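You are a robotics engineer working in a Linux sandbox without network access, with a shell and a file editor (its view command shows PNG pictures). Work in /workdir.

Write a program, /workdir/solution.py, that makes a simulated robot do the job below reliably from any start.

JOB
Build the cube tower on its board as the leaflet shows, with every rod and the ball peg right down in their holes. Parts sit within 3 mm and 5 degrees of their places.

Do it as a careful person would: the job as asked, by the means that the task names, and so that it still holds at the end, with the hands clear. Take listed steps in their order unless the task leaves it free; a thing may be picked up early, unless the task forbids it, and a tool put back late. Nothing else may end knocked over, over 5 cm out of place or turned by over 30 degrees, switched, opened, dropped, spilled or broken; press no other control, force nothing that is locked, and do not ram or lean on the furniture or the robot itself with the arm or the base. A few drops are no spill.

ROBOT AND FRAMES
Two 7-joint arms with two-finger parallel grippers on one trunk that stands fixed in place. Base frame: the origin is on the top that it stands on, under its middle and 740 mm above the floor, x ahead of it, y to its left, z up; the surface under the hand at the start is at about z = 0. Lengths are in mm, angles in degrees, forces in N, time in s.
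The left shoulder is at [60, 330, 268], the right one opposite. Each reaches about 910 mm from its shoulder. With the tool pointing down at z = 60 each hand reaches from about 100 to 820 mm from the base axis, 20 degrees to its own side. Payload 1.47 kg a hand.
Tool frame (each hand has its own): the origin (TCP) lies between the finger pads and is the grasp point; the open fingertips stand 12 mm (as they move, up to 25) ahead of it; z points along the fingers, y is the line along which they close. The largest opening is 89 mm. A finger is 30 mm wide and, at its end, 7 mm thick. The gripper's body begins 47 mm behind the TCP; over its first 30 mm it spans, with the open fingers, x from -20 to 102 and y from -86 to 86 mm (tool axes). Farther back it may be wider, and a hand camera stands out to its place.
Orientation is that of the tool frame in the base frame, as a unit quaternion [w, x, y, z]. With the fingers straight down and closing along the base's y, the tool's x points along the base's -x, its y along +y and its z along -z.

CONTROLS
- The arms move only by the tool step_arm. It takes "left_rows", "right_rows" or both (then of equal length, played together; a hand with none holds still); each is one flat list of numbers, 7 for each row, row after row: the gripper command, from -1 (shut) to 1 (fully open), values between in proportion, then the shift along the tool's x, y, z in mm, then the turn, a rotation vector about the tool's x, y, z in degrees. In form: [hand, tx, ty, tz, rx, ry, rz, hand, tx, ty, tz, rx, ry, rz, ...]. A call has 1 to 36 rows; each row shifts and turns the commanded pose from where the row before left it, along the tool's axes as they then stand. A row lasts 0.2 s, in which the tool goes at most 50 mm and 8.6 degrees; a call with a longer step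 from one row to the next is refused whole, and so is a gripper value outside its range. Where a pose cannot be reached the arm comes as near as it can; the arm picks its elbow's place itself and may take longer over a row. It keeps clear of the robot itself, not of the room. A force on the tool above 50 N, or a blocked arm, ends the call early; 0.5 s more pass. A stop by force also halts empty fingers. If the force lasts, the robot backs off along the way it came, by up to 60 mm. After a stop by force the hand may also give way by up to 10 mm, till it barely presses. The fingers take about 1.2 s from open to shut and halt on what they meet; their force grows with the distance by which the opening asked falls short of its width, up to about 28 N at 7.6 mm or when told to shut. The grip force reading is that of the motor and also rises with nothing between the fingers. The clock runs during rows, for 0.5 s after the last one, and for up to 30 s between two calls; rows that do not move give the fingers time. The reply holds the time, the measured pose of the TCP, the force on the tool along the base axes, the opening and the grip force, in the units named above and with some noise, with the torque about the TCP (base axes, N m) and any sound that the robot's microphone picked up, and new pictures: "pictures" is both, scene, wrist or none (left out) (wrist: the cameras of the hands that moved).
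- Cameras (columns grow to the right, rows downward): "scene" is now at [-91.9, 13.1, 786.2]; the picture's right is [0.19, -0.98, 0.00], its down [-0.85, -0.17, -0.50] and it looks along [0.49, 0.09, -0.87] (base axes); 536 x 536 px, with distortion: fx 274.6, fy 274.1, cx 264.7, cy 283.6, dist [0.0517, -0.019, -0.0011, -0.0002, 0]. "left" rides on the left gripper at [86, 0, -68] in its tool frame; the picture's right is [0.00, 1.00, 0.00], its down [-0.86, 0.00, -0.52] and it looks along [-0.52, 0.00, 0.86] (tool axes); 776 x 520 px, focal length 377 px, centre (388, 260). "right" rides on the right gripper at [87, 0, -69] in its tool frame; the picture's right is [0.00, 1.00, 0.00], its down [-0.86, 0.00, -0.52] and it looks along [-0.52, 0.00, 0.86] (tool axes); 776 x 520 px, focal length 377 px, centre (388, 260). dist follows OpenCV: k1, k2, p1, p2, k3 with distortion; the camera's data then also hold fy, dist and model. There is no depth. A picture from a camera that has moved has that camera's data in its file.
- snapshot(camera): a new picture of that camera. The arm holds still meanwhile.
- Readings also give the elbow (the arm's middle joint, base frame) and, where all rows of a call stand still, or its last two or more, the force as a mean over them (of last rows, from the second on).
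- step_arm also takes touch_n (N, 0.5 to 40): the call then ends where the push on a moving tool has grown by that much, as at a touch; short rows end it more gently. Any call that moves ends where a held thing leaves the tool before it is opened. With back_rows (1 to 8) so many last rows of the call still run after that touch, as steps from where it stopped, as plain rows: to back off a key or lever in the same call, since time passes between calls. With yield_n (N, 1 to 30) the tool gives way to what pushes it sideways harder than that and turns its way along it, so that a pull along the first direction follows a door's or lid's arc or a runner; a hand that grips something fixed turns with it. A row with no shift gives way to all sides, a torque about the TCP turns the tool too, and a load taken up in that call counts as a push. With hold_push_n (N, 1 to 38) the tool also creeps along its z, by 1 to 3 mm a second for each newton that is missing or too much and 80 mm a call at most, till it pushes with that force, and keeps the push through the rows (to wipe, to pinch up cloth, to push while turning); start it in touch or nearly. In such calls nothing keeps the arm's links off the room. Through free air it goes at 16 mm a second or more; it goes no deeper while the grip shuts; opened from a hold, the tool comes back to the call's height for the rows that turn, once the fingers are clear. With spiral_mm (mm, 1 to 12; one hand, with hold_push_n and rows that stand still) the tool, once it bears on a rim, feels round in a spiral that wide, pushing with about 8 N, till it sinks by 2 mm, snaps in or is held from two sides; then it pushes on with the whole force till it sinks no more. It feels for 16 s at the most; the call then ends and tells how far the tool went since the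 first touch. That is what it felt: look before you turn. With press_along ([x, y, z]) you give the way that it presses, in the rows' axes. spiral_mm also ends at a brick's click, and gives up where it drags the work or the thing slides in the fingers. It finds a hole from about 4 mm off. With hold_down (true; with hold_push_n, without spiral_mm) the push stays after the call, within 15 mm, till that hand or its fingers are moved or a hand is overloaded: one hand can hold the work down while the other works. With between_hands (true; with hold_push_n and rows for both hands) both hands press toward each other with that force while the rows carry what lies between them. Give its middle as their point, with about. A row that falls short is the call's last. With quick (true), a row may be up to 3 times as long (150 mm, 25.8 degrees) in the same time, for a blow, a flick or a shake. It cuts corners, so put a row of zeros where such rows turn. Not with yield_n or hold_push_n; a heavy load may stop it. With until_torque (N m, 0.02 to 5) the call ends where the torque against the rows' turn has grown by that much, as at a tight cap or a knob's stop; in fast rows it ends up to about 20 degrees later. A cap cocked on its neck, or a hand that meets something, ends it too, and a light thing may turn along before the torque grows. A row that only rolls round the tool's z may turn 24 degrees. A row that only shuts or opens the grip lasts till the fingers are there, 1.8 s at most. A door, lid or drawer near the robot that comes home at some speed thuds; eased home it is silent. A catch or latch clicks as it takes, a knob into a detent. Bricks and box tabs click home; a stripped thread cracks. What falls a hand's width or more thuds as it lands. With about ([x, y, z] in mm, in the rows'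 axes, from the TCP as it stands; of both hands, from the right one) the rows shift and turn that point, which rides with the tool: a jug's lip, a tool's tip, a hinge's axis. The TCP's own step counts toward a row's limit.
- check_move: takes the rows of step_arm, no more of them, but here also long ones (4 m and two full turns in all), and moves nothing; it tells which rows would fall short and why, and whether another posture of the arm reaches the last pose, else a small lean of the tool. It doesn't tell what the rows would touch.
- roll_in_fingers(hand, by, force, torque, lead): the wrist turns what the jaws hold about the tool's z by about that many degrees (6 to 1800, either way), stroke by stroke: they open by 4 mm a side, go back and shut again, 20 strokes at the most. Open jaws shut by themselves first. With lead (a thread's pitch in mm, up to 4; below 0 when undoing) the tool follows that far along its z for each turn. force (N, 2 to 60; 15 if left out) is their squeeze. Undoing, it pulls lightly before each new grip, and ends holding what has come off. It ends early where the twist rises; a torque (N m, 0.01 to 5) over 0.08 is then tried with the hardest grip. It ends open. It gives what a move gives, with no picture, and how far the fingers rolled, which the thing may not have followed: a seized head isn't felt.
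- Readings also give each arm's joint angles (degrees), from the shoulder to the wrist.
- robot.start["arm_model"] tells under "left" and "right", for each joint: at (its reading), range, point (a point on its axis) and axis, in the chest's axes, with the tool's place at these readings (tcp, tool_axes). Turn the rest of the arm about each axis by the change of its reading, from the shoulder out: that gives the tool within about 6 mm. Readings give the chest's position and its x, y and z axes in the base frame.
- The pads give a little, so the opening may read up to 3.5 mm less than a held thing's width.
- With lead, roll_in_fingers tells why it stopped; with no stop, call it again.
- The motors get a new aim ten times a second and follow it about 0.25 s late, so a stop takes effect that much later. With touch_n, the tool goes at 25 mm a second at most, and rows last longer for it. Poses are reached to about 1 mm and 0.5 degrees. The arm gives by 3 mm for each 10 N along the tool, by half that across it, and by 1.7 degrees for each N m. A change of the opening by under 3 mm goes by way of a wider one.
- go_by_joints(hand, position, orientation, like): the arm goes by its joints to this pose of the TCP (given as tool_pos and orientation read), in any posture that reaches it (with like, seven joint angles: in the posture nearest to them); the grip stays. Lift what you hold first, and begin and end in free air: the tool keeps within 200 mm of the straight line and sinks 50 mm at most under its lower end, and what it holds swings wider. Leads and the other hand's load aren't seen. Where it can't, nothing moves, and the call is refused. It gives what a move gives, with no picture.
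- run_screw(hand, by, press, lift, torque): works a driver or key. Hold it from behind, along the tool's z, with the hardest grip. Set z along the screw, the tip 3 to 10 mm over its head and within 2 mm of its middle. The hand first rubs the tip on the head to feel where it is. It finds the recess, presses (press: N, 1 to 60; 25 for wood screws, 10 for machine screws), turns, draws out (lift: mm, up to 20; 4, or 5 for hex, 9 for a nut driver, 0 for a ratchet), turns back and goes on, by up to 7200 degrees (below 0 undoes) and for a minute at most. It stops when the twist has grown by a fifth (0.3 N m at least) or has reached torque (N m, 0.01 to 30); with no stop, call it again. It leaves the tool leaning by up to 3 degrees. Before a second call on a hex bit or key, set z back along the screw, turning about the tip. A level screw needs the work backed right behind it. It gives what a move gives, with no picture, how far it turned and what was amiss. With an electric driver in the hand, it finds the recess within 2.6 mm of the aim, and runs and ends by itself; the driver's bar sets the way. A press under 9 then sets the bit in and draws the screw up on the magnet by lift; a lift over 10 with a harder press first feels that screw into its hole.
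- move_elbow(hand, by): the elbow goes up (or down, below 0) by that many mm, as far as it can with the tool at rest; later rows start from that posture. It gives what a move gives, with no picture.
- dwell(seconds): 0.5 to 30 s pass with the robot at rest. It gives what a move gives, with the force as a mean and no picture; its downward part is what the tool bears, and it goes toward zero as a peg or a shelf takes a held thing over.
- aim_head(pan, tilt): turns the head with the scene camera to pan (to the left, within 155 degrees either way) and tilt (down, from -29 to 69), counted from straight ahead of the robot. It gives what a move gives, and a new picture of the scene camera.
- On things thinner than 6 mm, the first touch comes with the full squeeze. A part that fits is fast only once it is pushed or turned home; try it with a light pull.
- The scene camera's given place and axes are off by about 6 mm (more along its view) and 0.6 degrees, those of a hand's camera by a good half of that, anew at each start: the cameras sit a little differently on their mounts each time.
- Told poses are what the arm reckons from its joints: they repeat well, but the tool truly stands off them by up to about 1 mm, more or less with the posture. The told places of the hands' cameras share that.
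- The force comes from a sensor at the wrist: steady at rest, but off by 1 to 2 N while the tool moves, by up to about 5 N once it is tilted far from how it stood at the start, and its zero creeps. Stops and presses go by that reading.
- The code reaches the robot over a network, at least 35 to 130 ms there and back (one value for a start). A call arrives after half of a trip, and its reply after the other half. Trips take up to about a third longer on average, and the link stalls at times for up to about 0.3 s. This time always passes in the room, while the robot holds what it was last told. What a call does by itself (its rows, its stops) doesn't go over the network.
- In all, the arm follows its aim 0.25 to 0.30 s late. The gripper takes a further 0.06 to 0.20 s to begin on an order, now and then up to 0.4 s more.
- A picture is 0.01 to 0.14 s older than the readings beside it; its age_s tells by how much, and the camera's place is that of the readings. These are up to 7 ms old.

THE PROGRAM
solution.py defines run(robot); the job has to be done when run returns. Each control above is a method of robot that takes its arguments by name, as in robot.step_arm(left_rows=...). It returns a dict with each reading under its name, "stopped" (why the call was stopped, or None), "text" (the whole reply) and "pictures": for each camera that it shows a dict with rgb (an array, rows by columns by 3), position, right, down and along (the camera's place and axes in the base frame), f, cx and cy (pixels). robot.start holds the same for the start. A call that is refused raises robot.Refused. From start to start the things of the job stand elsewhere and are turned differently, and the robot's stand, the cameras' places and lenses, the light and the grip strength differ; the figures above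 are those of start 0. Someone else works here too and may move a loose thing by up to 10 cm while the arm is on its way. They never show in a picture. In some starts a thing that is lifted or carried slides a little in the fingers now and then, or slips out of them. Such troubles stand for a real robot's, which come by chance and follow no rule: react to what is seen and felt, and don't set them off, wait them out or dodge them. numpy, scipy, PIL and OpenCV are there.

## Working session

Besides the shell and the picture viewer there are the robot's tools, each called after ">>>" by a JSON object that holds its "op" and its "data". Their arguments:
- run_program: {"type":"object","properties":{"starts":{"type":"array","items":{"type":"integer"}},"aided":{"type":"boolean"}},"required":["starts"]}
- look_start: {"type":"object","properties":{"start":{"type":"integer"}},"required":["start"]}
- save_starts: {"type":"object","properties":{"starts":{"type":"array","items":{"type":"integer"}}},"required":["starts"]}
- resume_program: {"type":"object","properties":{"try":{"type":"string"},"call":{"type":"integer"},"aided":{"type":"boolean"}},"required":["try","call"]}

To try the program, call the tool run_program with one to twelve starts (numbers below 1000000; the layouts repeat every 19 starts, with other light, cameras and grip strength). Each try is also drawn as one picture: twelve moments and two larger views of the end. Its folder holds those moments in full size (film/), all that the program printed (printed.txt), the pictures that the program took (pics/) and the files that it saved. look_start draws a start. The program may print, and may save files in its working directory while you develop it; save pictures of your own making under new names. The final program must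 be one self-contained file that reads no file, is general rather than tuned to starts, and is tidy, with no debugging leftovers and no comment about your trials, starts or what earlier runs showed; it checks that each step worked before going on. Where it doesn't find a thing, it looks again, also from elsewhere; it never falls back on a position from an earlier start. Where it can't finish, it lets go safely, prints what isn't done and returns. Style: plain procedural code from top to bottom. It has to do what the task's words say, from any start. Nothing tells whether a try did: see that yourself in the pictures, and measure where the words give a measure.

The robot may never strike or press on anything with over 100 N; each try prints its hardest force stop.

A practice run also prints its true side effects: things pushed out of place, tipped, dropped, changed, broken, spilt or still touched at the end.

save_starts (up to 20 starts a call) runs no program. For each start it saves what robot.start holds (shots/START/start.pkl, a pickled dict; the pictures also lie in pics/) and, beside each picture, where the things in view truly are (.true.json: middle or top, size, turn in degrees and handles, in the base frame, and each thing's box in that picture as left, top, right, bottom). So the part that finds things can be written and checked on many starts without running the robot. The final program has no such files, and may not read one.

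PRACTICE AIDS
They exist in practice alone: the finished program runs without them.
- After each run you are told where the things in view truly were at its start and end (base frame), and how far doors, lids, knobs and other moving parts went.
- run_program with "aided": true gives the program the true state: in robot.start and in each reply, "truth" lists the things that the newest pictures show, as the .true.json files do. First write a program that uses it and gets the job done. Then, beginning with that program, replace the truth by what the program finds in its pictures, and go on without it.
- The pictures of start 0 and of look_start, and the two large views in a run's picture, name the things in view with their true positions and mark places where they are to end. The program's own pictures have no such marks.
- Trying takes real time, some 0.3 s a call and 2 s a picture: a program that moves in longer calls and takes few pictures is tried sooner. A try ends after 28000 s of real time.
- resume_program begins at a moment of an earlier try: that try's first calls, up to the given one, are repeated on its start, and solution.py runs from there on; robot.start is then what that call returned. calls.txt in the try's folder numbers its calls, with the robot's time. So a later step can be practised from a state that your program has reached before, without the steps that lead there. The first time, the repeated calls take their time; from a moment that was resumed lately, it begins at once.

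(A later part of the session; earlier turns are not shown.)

View /workdir/v/a.png

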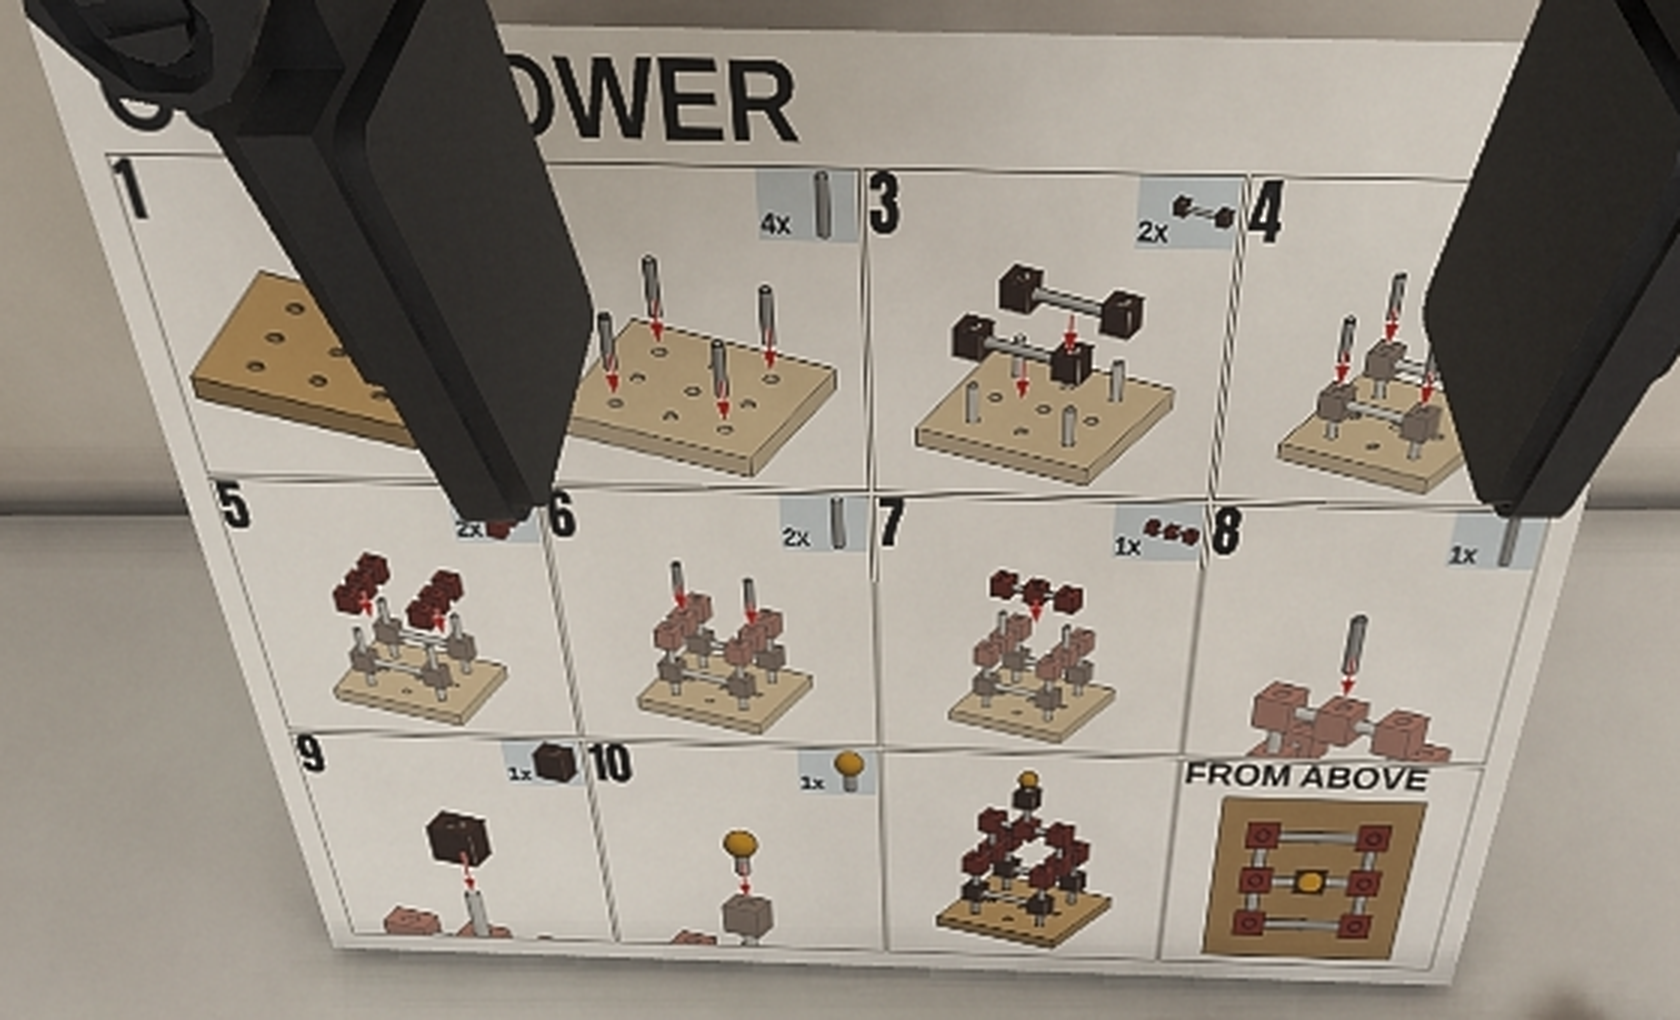

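View /workdir/v/b.png

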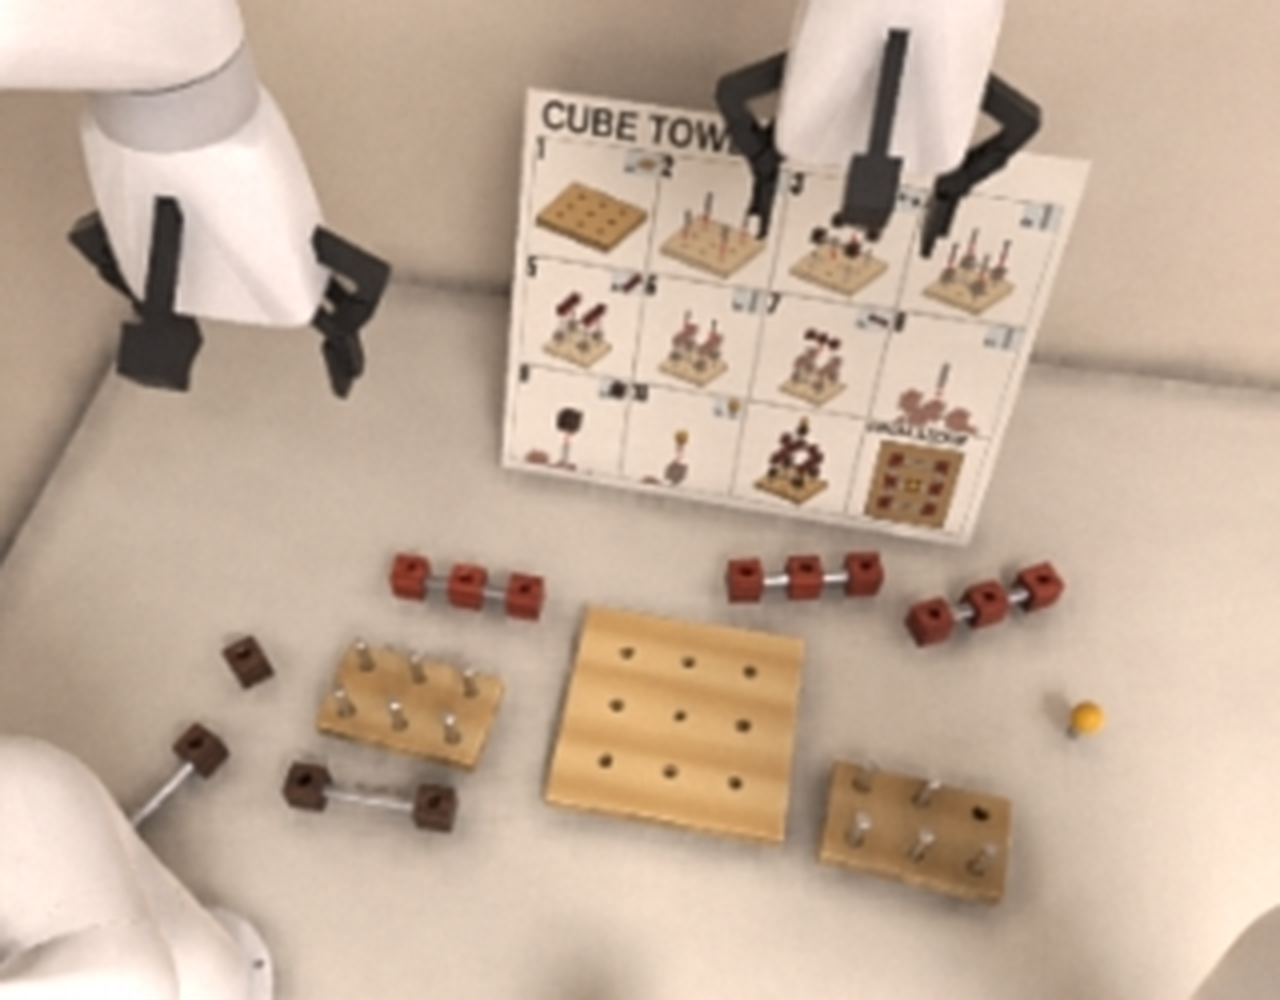

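View /workdir/v/c.png

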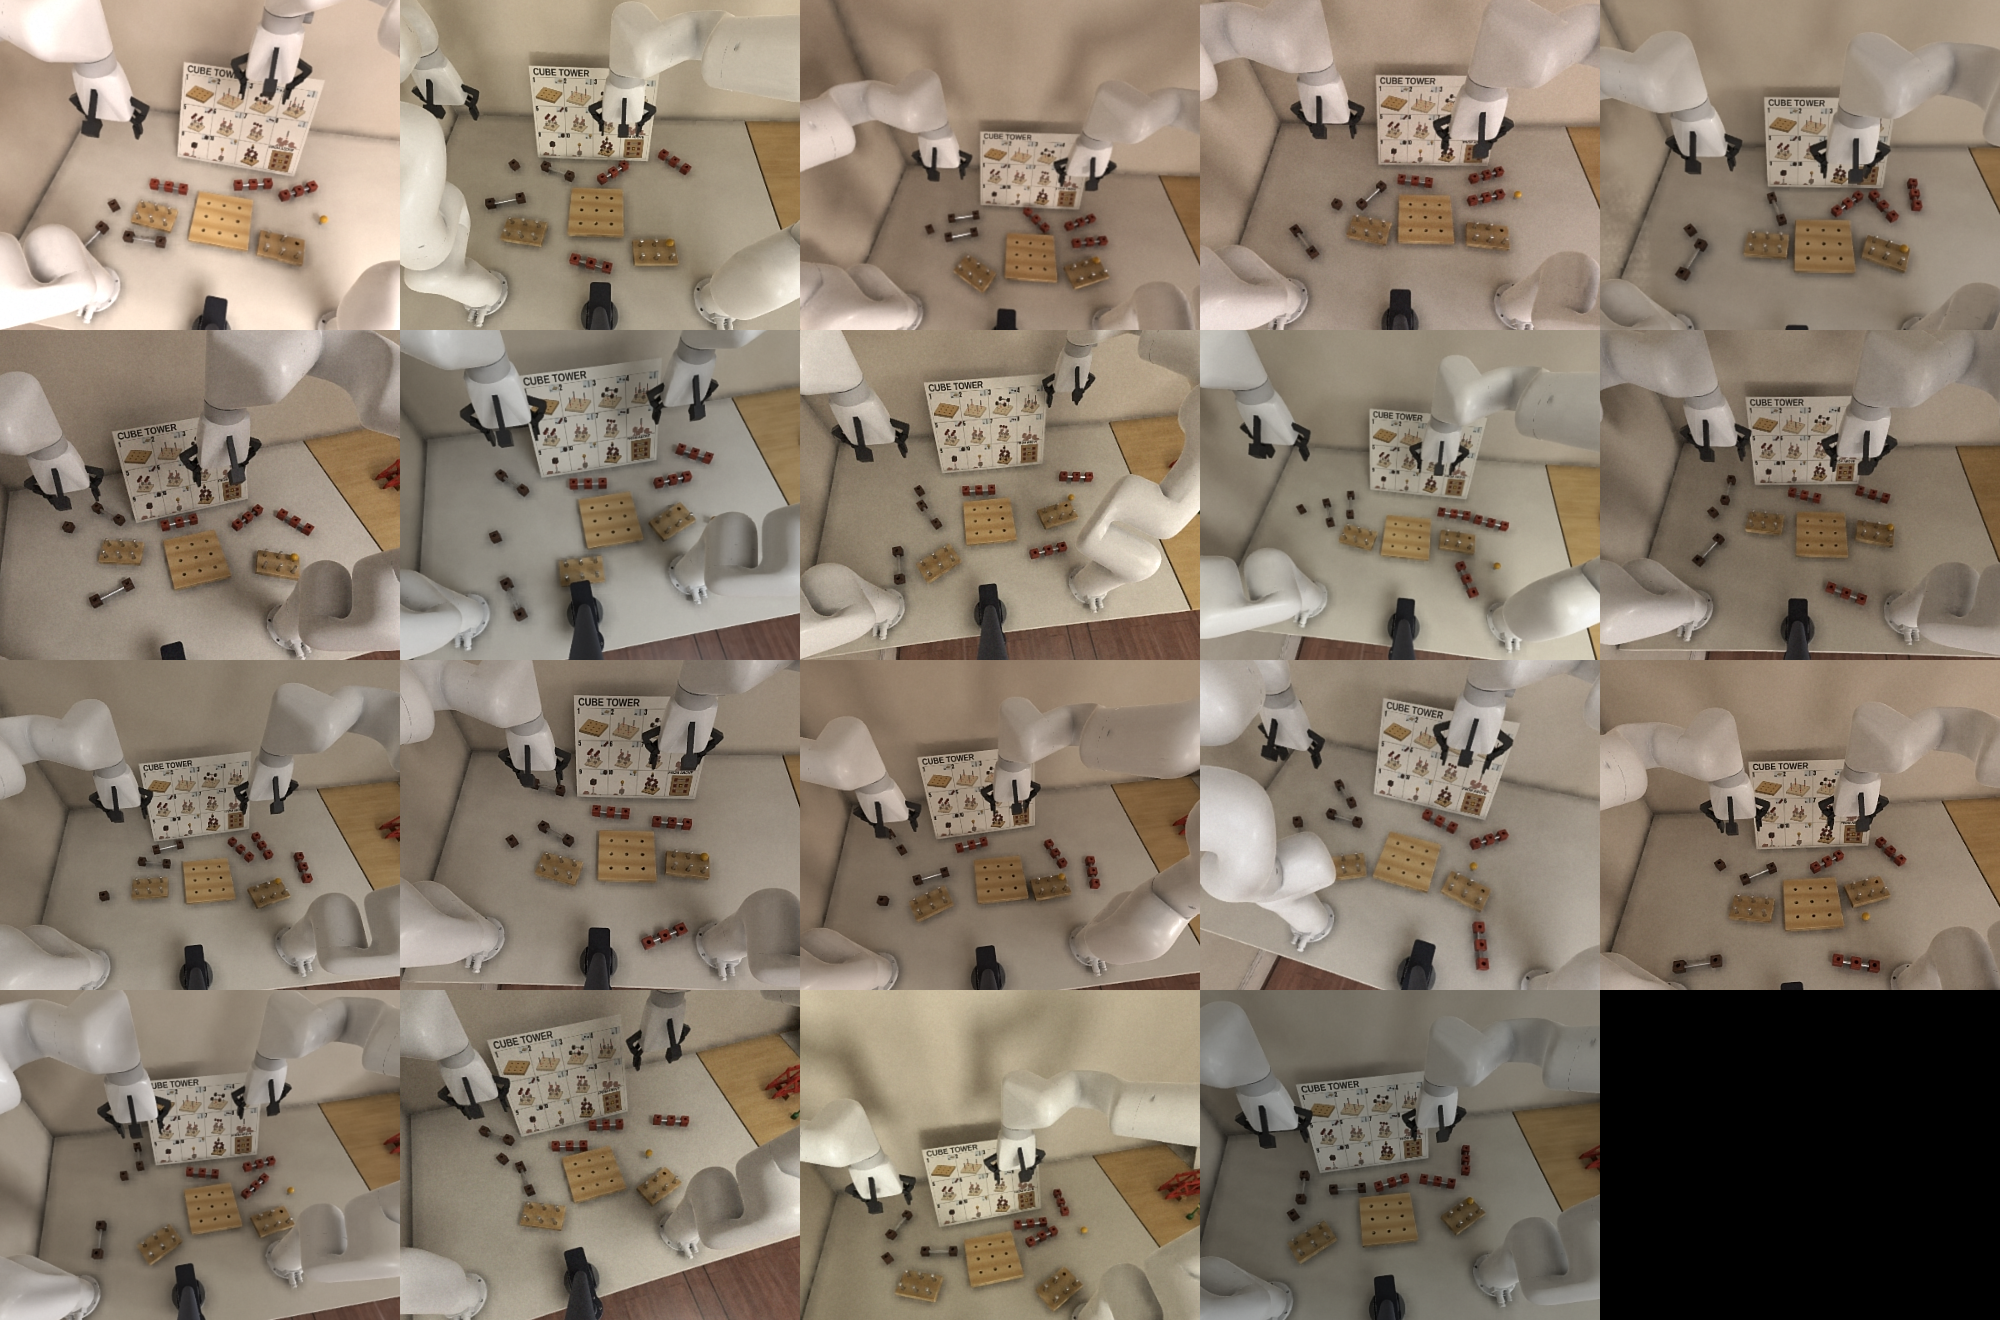

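```bash
cd /workdir; python3 -c "
import json,pickle
for i in range(19):
    d=pickle.load(open(f'shots/{i}/start.pkl','rb'))
    print('==',i,d['left_tool_pos'],d['left_orientation'],d['right_tool_pos'],d['right_orientation'],d['left_joint angles'],d['right_joint angles'],d['head pan, tilt'],d['arm_model']['left']['point'][0],d['chest position'])
    t=json.load(open(f'shots/{i}/pics/000_scene.true.json'))['things']
    rods=[x for x in t if x['name']=='silver rod']
    print('  rods',len(rods),[(int(x['centre'][0]),int(x['centre'][1])) for x in rods], set((x['centre'][2],x['tilt']) for x in rods))
    print('  ',[(x['name'][:5],*[int(c) for c in x['centre']],int(x['yaw'])) for x in t if x['name']!='silver rod'])
"
```

```text
== 0 [360.9, 290.0, 319.4] [-0.001, 0.0, 1.0, 0.0] [507.7, -31.3, 345.0] [0.0, -0.001, 1.0, 0.0] [46.9, -40.4, -27.6, 132.0, -17.5, 85.2, -153.3] [14.1, 13.3, 23.2, 82.2, -5.3, 85.5, -142.8] [11.0, 60.2] [60.0, 330.0, 0.0] [0.0, 0.0, 267.9]
  rods 11 [(290, 278), (286, 234), (282, 190), (334, 274), (330, 230), (326, 186), (256, -120), (253, -164), (249, -208), (300, -124), (297, -168)] {(32.0, 0)}
   [('brown', 224, 240, 14, 90), ('brown', 192, 400, 14, 156), ('red t', 489, -64, 14, -76), ('red t', 488, -213, 14, 121), ('red t', 427, 214, 14, -91)]
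== 1 [509.8, 422.5, 251.7] [-0.001, 0.001, 1.0, -0.002] [461.2, -41.9, 255.3] [0.0, 0.0, 1.0, 0.0] [-95.9, -16.2, 77.5, 115.5, 17.2, 69.1, 154.7] [26.6, 3.7, 9.4, 108.1, -0.7, 68.3, -143.8] [2.1, 61.1] [60.0, 330.0, 0.0] [-0.0, 0.0, 268.0]
  rods 11 [(237, 297), (231, 253), (226, 209), (280, 291), (275, 248), (269, 204), (171, -122), (173, -166), (175, -210), (215, -120), (217, -164)] {(32.0, 0)}
   [('brown', 365, 332, 14, 105), ('brown', 498, 168, 14, 66), ('red t', 501, -35, 14, -52), ('red t', 557, -264, 14, -132), ('red t', 152, 30, 14, -103)]
== 2 [415.1, 205.5, 293.1] [0.0, -0.001, 1.0, 0.0] [418.4, -197.7, 277.2] [0.0, 0.0, 1.0, -0.001] [38.2, -20.8, -16.1, 126.1, -5.9, 74.0, -155.2] [80.3, -30.9, -49.2, 126.4, -23.6, 76.2, -138.6] [3.8, 54.3] [60.0, 330.0, 0.0] [-0.0, 0.1, 268.0]
  rods 4 [(200, -241), (216, -282), (232, -323), (257, -266)] {(32.0, 0)}
   [('brown', 358, 188, 14, 106), ('brown', 444, 192, 14, -77), ('red t', 358, -304, 14, -80), ('red t', 446, -281, 14, -65), ('red t', 448, -106, 14, -138), ('brown', 376, 318, 14, 121), ('yello', 273, -307, 29, -69), ('leafl', 614, -80, 133, -90), ('tower', 285, -80, 10, -90), ('rod r', 237, -274, 10, -69), ('rod r', 209, 117, 10, -122)]
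== 3 [426.3, 179.7, 303.4] [0.001, 0.0, 1.0, 0.0] [362.2, -148.4, 320.3] [0.0, 0.0, 1.0, 0.0] [39.5, -16.8, -14.9, 121.1, -4.5, 75.1, -153.7] [61.6, -27.5, -24.1, 125.4, -11.0, 80.3, -138.1] [1.3, 60.1] [60.0, 330.0, 0.0] [-0.2, 0.1, 268.0]
  rods 11 [(275, 154), (266, 111), (257, 68), (318, 145), (309, 102), (300, 59), (257, -233), (252, -277), (248, -320), (301, -238), (296, -281)] {(32.0, 0)}
   [('brown', 241, 311, 14, 42), ('brown', 424, 108, 14, -40), ('red t', 422, -296, 14, -74), ('red t', 521, -311, 14, -71), ('red t', 490, -48, 14, 83)]
== 4 [409.7, 214.9, 291.1] [0.0, 0.0, 1.0, 0.0] [375.9, -110.1, 306.2] [0.0, 0.0, 1.0, 0.0] [37.8, -22.5, -16.5, 127.7, -6.5, 74.1, -155.7] [51.9, -19.0, -14.5, 122.6, -4.8, 75.9, -140.7] [0.4, 54.9] [60.0, 330.0, 0.0] [-0.1, 0.1, 267.9]
  rods 11 [(313, 144), (310, 100), (307, 56), (357, 141), (354, 97), (351, 53), (304, -221), (288, -262), (272, -303), (345, -237), (329, -277)] {(32.0, 0)}
   [('brown', 282, 321, 14, -19), ('brown', 473, 76, 14, 22), ('red t', 540, -408, 14, 176), ('red t', 488, -290, 14, -151), ('red t', 497, -169, 14, -51)]
== 5 [437.3, 150.5, 267.5] [0.001, 0.001, 1.0, 0.001] [345.2, -183.9, 351.4] [0.0, -0.001, 1.0, 0.001] [39.7, -11.5, -13.1, 122.4, -3.0, 68.9, -152.2] [60.3, -34.2, -23.4, 124.5, -12.9, 87.5, -138.9] [-14.3, 57.6] [60.0, 330.0, 0.0] [0.1, -0.1, 268.2]
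  rods 11 [(409, 146), (395, 104), (382, 62), (451, 133), (437, 91), (424, 49), (246, -326), (227, -366), (209, -406), (286, -345), (267, -385)] {(32.0, 0)}
   [('brown', 282, 140, 14, 106), ('brown', 586, 124, 14, -136), ('red t', 448, -348, 14, -64), ('red t', 388, -499, 14, -145), ('red t', 487, -110, 14, -89)]
== 6 [381.7, 87.2, 316.4] [0.0, 0.0, 1.0, 0.0] [424.0, -317.5, 270.2] [0.0, 0.0, 1.0, 0.0] [48.0, -15.0, -9.6, 117.8, -2.6, 77.0, -140.7] [67.1, -39.4, -51.0, 129.8, -30.2, 79.2, -150.4] [-10.2, 67.5] [60.0, 330.0, 0.0] [-0.2, -0.1, 268.0]
  rods 11 [(109, 35), (106, -9), (104, -53), (153, 32), (150, -12), (147, -56), (203, -296), (220, -337), (237, -377), (243, -279), (260, -320)] {(32.0, 0)}
   [('brown', 82, 196, 14, -161), ('brown', 485, 173, 14, 43), ('red t', 395, -376, 14, 93), ('red t', 489, -485, 14, -124), ('red t', 435, -84, 14, 81)]
== 7 [402.6, 228.0, 305.5] [0.001, 0.0, 1.0, 0.0] [665.2, -330.3, 216.2] [0.0, 0.0, 1.0, 0.0] [56.3, -28.8, -31.6, 126.8, -15.0, 78.6, -149.0] [-40.9, 41.7, 60.7, 80.6, -36.3, 78.5, -159.5] [-6.5, 65.9] [60.0, 330.0, 0.0] [-0.0, -0.1, 268.0]
  rods 3 [(188, 206), (311, -292), (320, -335)] {(32.0, 0)}
   [('brown', 198, 290, 14, 6), ('brown', 386, 189, 14, -148), ('red t', 192, -223, 14, 98), ('red t', 495, -399, 14, 81), ('red t', 475, -5, 14, 87), ('brown', 497, 225, 14, 123), ('yello', 390, -350, 21, -53), ('leafl', 682, -72, 133, -90), ('rod r', 191, 157, 10, -60), ('rod r', 332, -288, 10, -78), ('tower', 335, -30, 10, -90)]
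== 8 [378.8, 362.3, 337.5] [-0.001, 0.0, 1.0, 0.0] [459.7, -51.1, 249.3] [0.0, 0.0, 1.0, 0.0] [56.1, -46.0, -40.2, 125.4, -27.7, 92.7, -155.6] [26.7, 2.7, 8.4, 110.3, -0.4, 67.2, -144.8] [7.0, 63.0] [60.0, 330.0, 0.0] [-0.0, 0.2, 267.8]
  rods 8 [(298, 254), (291, 211), (284, 168), (342, 247), (334, 204), (327, 160), (359, -132), (356, -176)] {(32.0, 0)}
   [('brown', 412, 350, 14, 23), ('brown', 461, 269, 14, 10), ('red t', 186, -204, 14, 23), ('red t', 433, -306, 14, 79), ('red t', 462, -161, 14, 86), ('brown', 415, 465, 14, 131), ('yello', 243, -309, 21, -151), ('leafl', 651, -9, 133, -91)]
== 9 [414.3, 206.5, 302.4] [0.0, -0.001, 1.0, 0.0] [368.4, -134.0, 316.9] [0.001, -0.001, 1.0, 0.0] [38.1, -21.1, -15.9, 124.8, -5.8, 75.6, -155.3] [62.9, -24.9, -24.6, 124.0, -10.3, 78.9, -137.7] [0.9, 62.9] [60.0, 330.0, 0.0] [0.0, 0.0, 267.8]
  rods 11 [(360, 172), (355, 128), (351, 85), (404, 167), (399, 123), (394, 80), (327, -226), (318, -269), (309, -312), (370, -235), (361, -278)] {(32.0, 0)}
   [('brown', 263, 312, 14, 147), ('brown', 526, 282, 14, 173), ('red t', 116, -152, 14, 70), ('red t', 513, -285, 14, 70), ('red t', 506, -19, 14, 75)]
== 10 [436.1, 155.3, 282.7] [0.0, 0.0, 1.0, 0.0] [399.6, -232.6, 301.9] [0.0, -0.001, 1.0, 0.0] [39.8, -12.6, -13.5, 120.8, -3.1, 71.5, -152.4] [76.4, -38.8, -45.1, 127.0, -26.6, 83.4, -138.3] [-5.7, 59.6] [60.0, 330.0, 0.0] [0.1, 0.2, 268.1]
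  rods 5 [(348, 184), (346, 140), (344, 96), (234, -300), (244, -343)] {(32.0, 0)}
   [('brown', 437, 123, 14, -103), ('brown', 510, 65, 14, -81), ('red t', 472, -324, 14, 15), ('red t', 348, -454, 14, -2), ('red t', 463, -233, 14, 32), ('brown', 310, 308, 14, 100), ('yello', 287, -333, 29, -77), ('rod r', 324, 141, 10, -92), ('rod r', 256, -295, 10, -77), ('tower', 335, -80, 10, -90), ('leafl', 661, -80, 133, -87)]
== 11 [433.0, 163.4, 242.3] [0.0, 0.0, 1.0, 0.0] [431.5, -168.6, 300.3] [0.001, 0.0, 1.0, -0.001] [38.9, -12.5, -13.8, 127.4, -3.3, 64.8, -153.1] [82.5, -24.0, -49.4, 119.3, -18.6, 77.5, -140.1] [1.8, 65.0] [60.0, 330.0, 0.0] [0.1, 0.0, 267.9]
  rods 11 [(272, 180), (261, 138), (249, 95), (315, 169), (303, 126), (292, 84), (288, -223), (284, -266), (279, -310), (332, -227), (327, -271)] {(32.0, 0)}
   [('brown', 410, 154, 14, -121), ('brown', 609, 202, 14, -106), ('red t', 78, -180, 14, 114), ('red t', 463, -233, 14, 85), ('red t', 503, -28, 14, 85)]
== 12 [410.2, 214.4, 249.6] [0.0, 0.0, 1.0, 0.0] [446.8, -120.1, 253.3] [0.0, 0.0, 1.0, 0.0] [37.0, -21.3, -16.6, 133.6, -6.5, 67.1, -156.0] [36.5, -6.6, -7.6, 119.9, -1.0, 66.6, -150.8] [-7.3, 59.0] [60.0, 330.0, 0.0] [-0.1, 0.2, 267.9]
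  rods 8 [(231, 203), (247, 162), (263, 121), (272, 219), (288, 178), (304, 137), (255, -258), (258, -302)] {(32.0, 0)}
   [('brown', 376, 170, 14, -78), ('brown', 553, 310, 14, 30), ('red t', 318, -427, 14, 171), ('red t', 419, -311, 14, -164), ('red t', 502, 12, 14, -80), ('brown', 297, 333, 14, -101), ('yello', 302, -299, 29, -86), ('tower', 335, -80, 10, -90)]
== 13 [405.0, 450.0, 271.1] [-0.001, -0.002, 1.0, 0.0] [461.8, 28.9, 321.7] [0.0, -0.001, 1.0, 0.0] [-42.8, -23.2, 20.3, 131.0, 8.3, 71.2, 153.4] [33.5, 12.1, 9.5, 86.7, -2.0, 81.2, -137.0] [17.7, 62.7] [60.0, 330.0, 0.0] [-0.1, -0.1, 267.9]
  rods 9 [(231, 297), (251, 258), (271, 317), (290, 277), (274, -33), (264, -76), (255, -119), (317, -42), (307, -85)] {(32.0, 0)}
   [('brown', 432, 382, 14, 87), ('brown', 539, 422, 14, 49), ('red t', 133, -150, 14, -165), ('red t', 496, -119, 14, 127), ('red t', 521, 58, 14, -106), ('brown', 367, 529, 14, 27), ('yello', 369, -85, 21, 44)]
== 14 [448.3, 112.9, 263.7] [0.0, 0.0, 1.0, 0.0] [427.9, -177.1, 274.1] [0.0, 0.001, 1.0, 0.0] [33.0, -5.9, -3.6, 117.5, -0.4, 68.3, -150.5] [82.1, -25.9, -50.6, 124.2, -20.5, 74.0, -139.4] [-4.3, 55.0] [60.0, 330.0, 0.0] [-0.0, 0.1, 267.9]
  rods 11 [(314, 159), (306, 116), (298, 72), (357, 151), (349, 108), (342, 65), (334, -228), (344, -271), (353, -314), (377, -218), (387, -261)] {(32.0, 0)}
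   [('brown', 461, 93, 14, 114), ('brown', 163, 259, 14, -86), ('red t', 497, -151, 14, 117), ('red t', 527, -388, 14, 28), ('red t', 133, -183, 14, -103)]
== 15 [387.9, 54.3, 326.4] [-0.001, -0.002, 1.0, 0.0] [458.9, -290.2, 270.7] [0.0, -0.001, 1.0, 0.0] [32.5, -9.9, 6.8, 111.3, 1.3, 78.6, -140.8] [70.4, -28.1, -54.5, 124.1, -23.5, 74.4, -154.0] [-10.2, 61.9] [60.0, 330.0, 0.0] [-0.1, -0.1, 268.1]
  rods 7 [(180, 120), (200, 81), (165, -288), (172, -332), (179, -375), (209, -282), (215, -325)] {(32.0, 0)}
   [('brown', 231, 270, 14, -6), ('brown', 567, 118, 14, -178), ('red t', 345, -310, 14, 122), ('red t', 443, -355, 14, -84), ('red t', 441, -124, 14, -106), ('brown', 480, 179, 14, -90), ('yello', 296, -427, 21, 157), ('leafl', 605, -159, 133, -93), ('tower', 285, -130, 10, -90)]
== 16 [478.5, 123.5, 241.4] [0.0, 0.0, 1.0, 0.0] [488.1, -357.5, 269.9] [0.0, 0.0, 1.0, 0.0] [17.2, -0.9, 9.0, 115.8, 0.2, 65.1, -153.9] [75.2, -29.1, -66.4, 118.5, -27.4, 75.8, -161.0] [-16.3, 66.3] [60.0, 330.0, 0.0] [0.1, 0.0, 268.1]
  rods 11 [(228, 116), (210, 76), (192, 36), (268, 98), (250, 58), (232, 18), (186, -295), (202, -336), (218, -377), (227, -279), (243, -320)] {(32.0, 0)}
   [('brown', 382, 98, 14, -172), ('brown', 589, 165, 14, -129), ('red t', 521, -235, 14, -104), ('red t', 468, -474, 14, 68), ('red t', 468, -81, 14, -106)]
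== 17 [423.7, 185.6, 280.6] [0.0, 0.0, 1.0, 0.0] [429.9, -170.9, 301.3] [0.0, -0.001, 1.0, 0.0] [38.7, -17.3, -15.1, 125.3, -4.7, 71.5, -154.2] [82.4, -24.7, -49.2, 119.5, -18.9, 77.9, -140.0] [-11.5, 49.8] [60.0, 330.0, 0.0] [0.0, 0.2, 268.1]
  rods 11 [(284, 221), (267, 181), (250, 140), (325, 204), (308, 164), (291, 123), (144, -239), (163, -279), (181, -319), (184, -221), (203, -261)] {(32.0, 0)}
   [('brown', 398, 102, 14, 78), ('brown', 551, 247, 14, -34), ('red t', 379, -277, 14, 105), ('red t', 524, -409, 14, -4), ('red t', 446, -253, 14, -95)]
== 18 [411.9, 209.7, 292.5] [0.0, 0.003, 1.0, 0.001] [427.2, -178.7, 245.4] [0.0, -0.001, 1.0, -0.001] [38.0, -21.6, -16.2, 126.8, -6.3, 74.2, -155.7] [82.3, -25.4, -52.5, 128.3, -21.4, 69.2, -139.5] [-6.8, 60.7] [60.0, 330.0, 0.0] [0.1, 0.1, 268.0]
  rods 11 [(193, 244), (215, 206), (237, 168), (232, 266), (253, 228), (275, 190), (225, -258), (246, -297), (267, -336), (263, -237), (284, -276)] {(32.0, 0)}
   [('brown', 420, 98, 14, 87), ('brown', 446, 257, 14, 175), ('red t', 412, -228, 14, -108), ('red t', 495, -355, 14, -14), ('red t', 428, -62, 14, 103)]
```

>>> {"op": "look_start", "data": {"start": 14}}

```text
t: 0.0
left_tool_pos: [448.3, 112.9, 263.7]
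left_orientation: [0.0, 0.0, 1.0, 0.0]
left_force: [0.0, 0.0, 0.0]
left_torque: [0.0, 0.0, 0.0]
left_opening: 88.8
left_finger_force: 0.1
left_joint angles: [33.0, -5.9, -3.6, 117.5, -0.4, 68.3, -150.5]
left_elbow: [80.0, 321.0, 564.9]
right_tool_pos: [427.9, -177.1, 274.1]
right_orientation: [0.0, 0.001, 1.0, 0.0]
right_force: [0.0, 0.0, 0.0]
right_torque: [0.0, 0.0, 0.0]
right_opening: 88.8
right_finger_force: 0.0
right_joint angles: [82.1, -25.9, -50.6, 124.2, -20.5, 74.0, -139.4]
right_elbow: [87.0, -433.0, 545.9]
chest position: [-0.0, 0.1, 267.9]
chest axes: [[1.0, 0.0004, 0.0], [-0.0004, 1.0, 0.0], [0.0, 0.0, 1.0]]
head pan, tilt: [-4.3, 55.0]
pictures: runs/002_start14/pics/000_scene.png, runs/002_start14/pics/000_right.png, runs/002_start14/pics/000_left.png
```

```bash
cd /workdir; python3 -c "
import json,pickle
seen={}
for i in range(19):
  for c in ['scene','left','right']:
    t=json.load(open(f'shots/{i}/pics/000_{c}.true.json'))['things']
    for x in t:
        k=(x['name'],tuple(x['size']),x['centre'][2],x['tilt'])
        if k not in seen: seen[k]=1; print(i,c,x)
for i in range(19):
  for c in ['scene','left','right']:
    t=json.load(open(f'shots/{i}/pics/000_{c}.true.json'))['things']
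    print(i,c,[(x['name'][:5],x['centre'],x['yaw']) for x in t if x['name'][:5] in ('tower','leafl','yello')])
"
python3 -c "
from PIL import Image
for k in range(3):
  W=Image.new('RGB',(4*500,4*335))
  for j in range(8):
    i=k*8+j
    if i>18: break
    for m,c in enumerate(['left','right']):
      W.paste(Image.open(f'shots/{i}/pics/000_{c}.png').rotate(180).resize((500,335)),(((j%2)*2+m)*500,(j//2)*335))
  W.save(f'v/h{k}.png')
"
```

```text
0 scene {'name': 'silver rod', 'centre': [290.0, 278.0, 32.0], 'size': [10.0, 10.0, 48.0], 'yaw': -95.0, 'tilt': 0, 'foot_top_z': [8.0, 56.0], 'box': [203, 281, 209, 289]}
0 scene {'name': 'brown two-cube link', 'centre': [224.0, 240.0, 14.0], 'size': [128.0, 28.0, 28.0], 'yaw': 90.0, 'tilt': 0, 'foot_top_z': [0.0, 28.0], 'box': [190, 300, 235, 318]}
0 scene {'name': 'red three-cube link', 'centre': [489.0, -64.0, 14.0], 'size': [128.0, 28.0, 28.0], 'yaw': -76.0, 'tilt': 0, 'foot_top_z': [0.0, 28.0], 'box': [301, 248, 341, 261]}
2 scene {'name': 'brown cube', 'centre': [376.0, 318.0, 14.0], 'size': [28.0, 28.0, 28.0], 'yaw': 121.0, 'tilt': 0, 'foot_top_z': [0.0, 28.0], 'box': [192, 294, 203, 305]}
2 scene {'name': 'yellow ball peg', 'centre': [273.0, -307.0, 29.0], 'size': [24.0, 24.0, 42.0], 'yaw': -69.0, 'tilt': 0, 'foot_top_z': [8.0, 50.0], 'box': [361, 327, 368, 334]}
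2 scene {'name': 'leaflet', 'centre': [614.0, -80.0, 133.0], 'size': [420.0, 193.0, 265.0], 'yaw': -90.0, 'tilt': 0, 'foot_top_z': [0.0, 265.0], 'box': [248, 200, 354, 279]}
2 scene {'name': 'tower board', 'centre': [285.0, -80.0, 10.0], 'size': [180.0, 180.0, 20.0], 'yaw': -90.0, 'tilt': 0, 'foot_top_z': [0.0, 20.0], 'box': [272, 303, 325, 352]}
2 scene {'name': 'rod rack', 'centre': [237.0, -274.0, 10.0], 'size': [132.0, 80.0, 20.0], 'yaw': -69.0, 'tilt': 0, 'foot_top_z': [0.0, 20.0], 'box': [331, 327, 378, 360]}
7 scene {'name': 'yellow ball peg', 'centre': [390.0, -350.0, 21.0], 'size': [24.0, 24.0, 42.0], 'yaw': -53.0, 'tilt': 0, 'foot_top_z': [0.0, 42.0], 'box': [335, 234, 342, 241]}
0 scene []
0 left []
0 right []
1 scene []
1 left []
1 right []
2 scene [('yello', [273.0, -307.0, 29.0], -69.0), ('leafl', [614.0, -80.0, 133.0], -90.0), ('tower', [285.0, -80.0, 10.0], -90.0)]
2 left [('yello', [273.0, -307.0, 29.0], -69.0), ('leafl', [614.0, -80.0, 133.0], -90.0), ('tower', [285.0, -80.0, 10.0], -90.0)]
2 right [('yello', [273.0, -307.0, 29.0], -69.0), ('leafl', [614.0, -80.0, 133.0], -90.0), ('tower', [285.0, -80.0, 10.0], -90.0)]
3 scene []
3 left []
3 right []
4 scene []
4 left []
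4 right []
5 scene []
5 left []
5 right []
6 scene []
6 left []
6 right []
7 scene [('yello', [390.0, -350.0, 21.0], -53.0), ('leafl', [682.0, -72.0, 133.0], -90.0), ('tower', [335.0, -30.0, 10.0], -90.0)]
7 left [('yello', [390.0, -350.0, 21.0], -53.0), ('leafl', [682.0, -72.0, 133.0], -90.0), ('tower', [335.0, -30.0, 10.0], -90.0)]
7 right [('yello', [390.0, -350.0, 21.0], -53.0), ('leafl', [682.0, -72.0, 133.0], -90.0), ('tower', [335.0, -30.0, 10.0], -90.0)]
8 scene [('yello', [243.0, -309.0, 21.0], -151.0), ('leafl', [651.0, -9.0, 133.0], -91.0)]
8 left [('yello', [243.0, -309.0, 21.0], -151.0), ('leafl', [651.0, -9.0, 133.0], -91.0)]
8 right [('yello', [243.0, -309.0, 21.0], -151.0), ('leafl', [651.0, -9.0, 133.0], -91.0)]
9 scene []
9 left []
9 right []
10 scene [('yello', [287.0, -333.0, 29.0], -77.0), ('tower', [335.0, -80.0, 10.0], -90.0), ('leafl', [661.0, -80.0, 133.0], -87.0)]
10 left [('yello', [287.0, -333.0, 29.0], -77.0), ('tower', [335.0, -80.0, 10.0], -90.0), ('leafl', [661.0, -80.0, 133.0], -87.0)]
10 right [('yello', [287.0, -333.0, 29.0], -77.0), ('tower', [335.0, -80.0, 10.0], -90.0), ('leafl', [661.0, -80.0, 133.0], -87.0)]
11 scene []
11 left []
11 right []
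12 scene [('yello', [302.0, -299.0, 29.0], -86.0), ('tower', [335.0, -80.0, 10.0], -90.0)]
12 left [('yello', [302.0, -299.0, 29.0], -86.0), ('tower', [335.0, -80.0, 10.0], -90.0)]
12 right [('yello', [302.0, -299.0, 29.0], -86.0), ('tower', [335.0, -80.0, 10.0], -90.0)]
13 scene [('yello', [369.0, -85.0, 21.0], 44.0)]
13 left [('yello', [369.0, -85.0, 21.0], 44.0)]
13 right [('yello', [369.0, -85.0, 21.0], 44.0)]
14 scene []
14 left []
14 right []
15 scene [('yello', [296.0, -427.0, 21.0], 157.0), ('leafl', [605.0, -159.0, 133.0], -93.0), ('tower', [285.0, -130.0, 10.0], -90.0)]
15 left [('yello', [296.0, -427.0, 21.0], 157.0), ('leafl', [605.0, -159.0, 133.0], -93.0), ('tower', [285.0, -130.0, 10.0], -90.0)]
15 right [('yello', [296.0, -427.0, 21.0], 157.0), ('leafl', [605.0, -159.0, 133.0], -93.0), ('tower', [285.0, -130.0, 10.0], -90.0)]
16 scene []
16 left []
16 right []
17 scene []
17 left []
17 right []
18 scene []
18 left []
18 right []
```

View /workdir/v/h0.png

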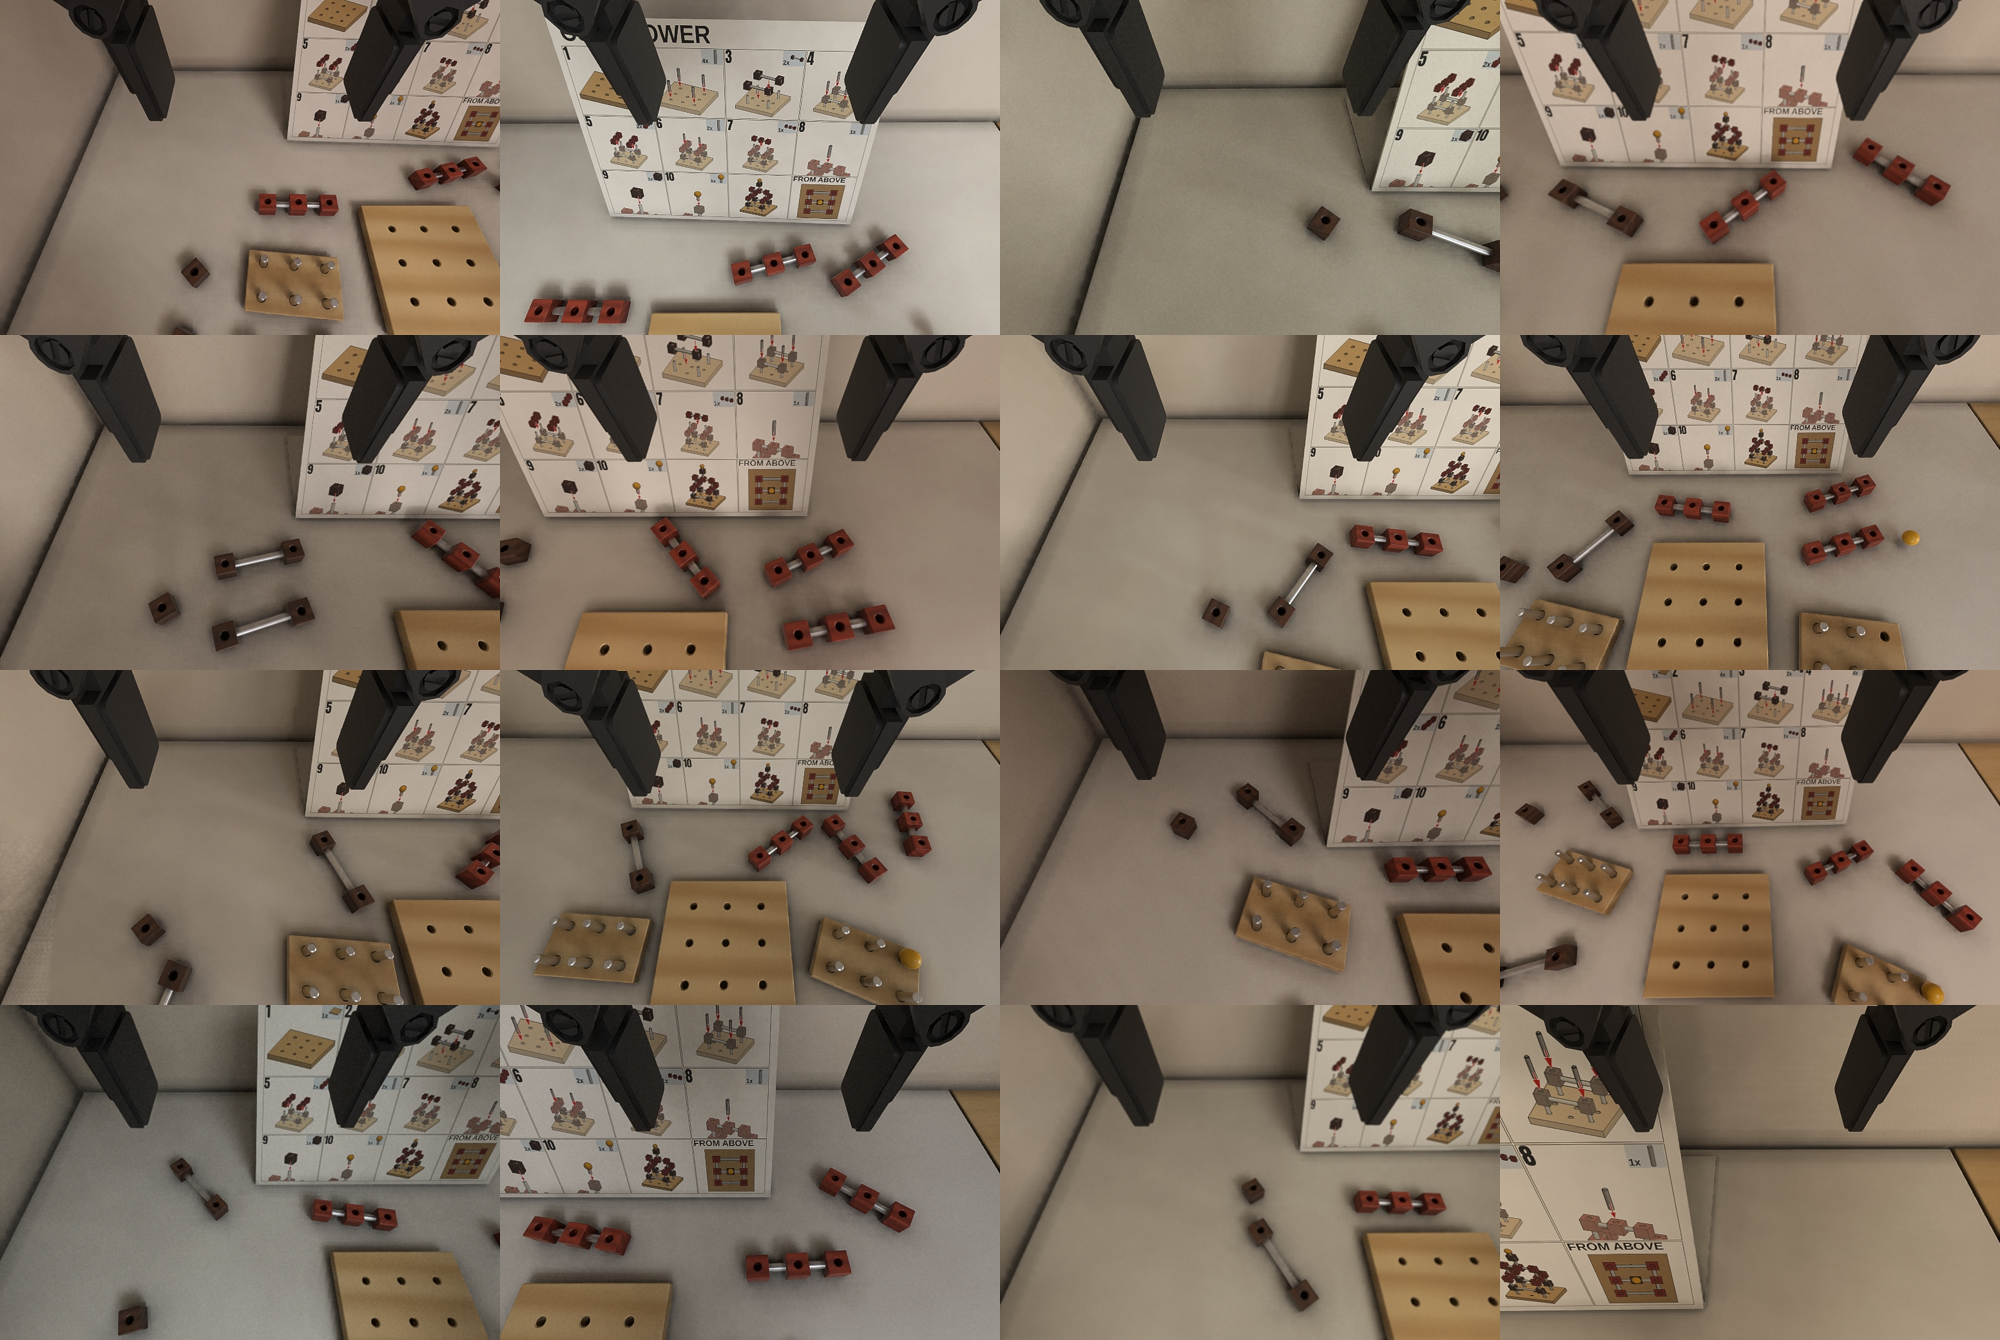

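View /workdir/runs/002_start14/pics/000_scene.png

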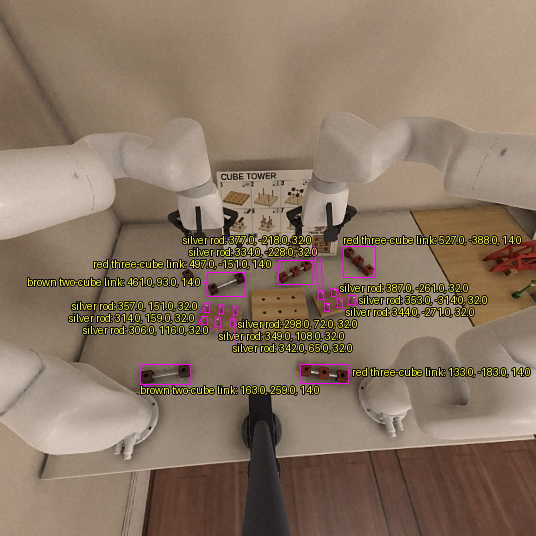

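```bash
cd /workdir; mkdir -p dev; cat > dev/exp1.py <<'E'
import numpy as np, pickle, time
from scipy.spatial.transform import Rotation as Rot
S={}
LOG=[]
def note(r,tag=''):
    S['r']=r
    LOG.append((tag,{k:v for k,v in r.items()}))
    return r
def pose(h):
    r=S['r'];q=r[h+'_orientation']
    return np.array(r[h+'_tool_pos'],float),Rot.from_quat([q[1],q[2],q[3],q[0]]).as_matrix()
def down(psi,tilt=0):
    a=np.radians(psi);x=np.array([np.cos(a),np.sin(a),0]);z=np.array([0,0,-1.])
    return np.c_[x,np.cross(z,x),z]@Rot.from_rotvec([0,np.radians(tilt),0]).as_matrix()
def gcmd(w): return w/88.8*2-1
def move(robot,h,p,R,w,step=35,tag='',**kw):
    p0,R0=pose(h);p=np.array(p,float)
    rv=Rot.from_matrix(R0.T@R).as_rotvec()
    n=int(max(1,np.ceil(np.linalg.norm(p-p0)/step),np.ceil(np.degrees(np.linalg.norm(rv))/8)))
    rows=[];Rk=R0
    for k in range(n):
        rows+=[gcmd(w),*(Rk.T@(p-p0)/n),*np.degrees(rv/n)];Rk=Rk@Rot.from_rotvec(rv/n).as_matrix()
    rows+=[gcmd(w),0,0,0,0,0,0]
    t=time.time()
    r=note(robot.step_arm(**{h+'_rows':[float(x) for x in rows]},**kw),tag)
    p1,R1=pose(h)
    print(tag,h,'t',r['t'],'err',np.round(p1-p,2),np.round(np.degrees(Rot.from_matrix(R1@R.T).as_rotvec()),2),'F',r[h+'_force'],'open',r[h+'_opening'],r[h+'_finger_force'],'J',np.round(r[h+'_joint angles']),r['stopped'],round(time.time()-t,1))
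    return r
def run(robot):
    note(robot.start,'start')
    B=np.array([285.,-80,20])
    move(robot,'right',[300,-380,280],down(150),88.8)
    h='left'
    for k,(psi,z,d) in enumerate([(180,150,40),(225,110,0),(270,150,40),(315,100,20),(360,150,40),(270,80,0),(180,80,0)]):
        R=down(psi)
        move(robot,h,B+R[:,0]*d+[0,0,z],R,88.8,tag=f'cal{k}',pictures='wrist')
    rod=np.array([209,117.])
    for t in robot.start['truth']: print(t['name'],t['centre'],t['yaw'])
    a=np.radians(-122);u=np.array([np.cos(a),np.sin(a)]);v=np.array([-u[1],u[0]])
    rod=rod+44*u+22*v
    R=down(193)
    move(robot,h,[*rod,120],R,30,tag='over',pictures='wrist')
    move(robot,h,[*rod,90],R,30,tag='over2',pictures='wrist')
    move(robot,h,[*rod,58],R,30,tag='at',pictures='wrist')
    r=move(robot,h,[*rod,58],R,0,tag='shut',pictures='wrist')
    print(r['text'])
    move(robot,h,[*rod,75],R,0,step=5,tag='lift',pictures='wrist')
    move(robot,h,[*rod,110],R,0,tag='lift',pictures='wrist')
    H=B[:2]+[50,50]
    move(robot,h,[*H,110],R,0,tag='carry',pictures='wrist')
    move(robot,h,[*H,75],R,0,tag='low',pictures='wrist')
    move(robot,h,[*H,75],R,0,tag='low',pictures='wrist')
    r=move(robot,h,[*H,55],R,0,step=2,tag='in',pictures='wrist',touch_n=4)
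    print(r['text'])
    r=note(robot.step_arm(left_rows=[-1,0,0,0,0,0,0]*5,hold_push_n=12,spiral_mm=4,pictures='wrist'),'spiral')
    print(r['text'])
    p,R1=pose(h)
    move(robot,h,p,R1,30,tag='open',pictures='wrist')
    r=move(robot,h,p+[0,0,40],R1,30,tag='up',pictures='both')
    for t in r['truth']: print(t['name'],t['centre'],t['yaw'],t['tilt'])
    pickle.dump(LOG,open('log.pkl','wb'))
E
cp dev/exp1.py solution.py
```

```text
(no output)
```

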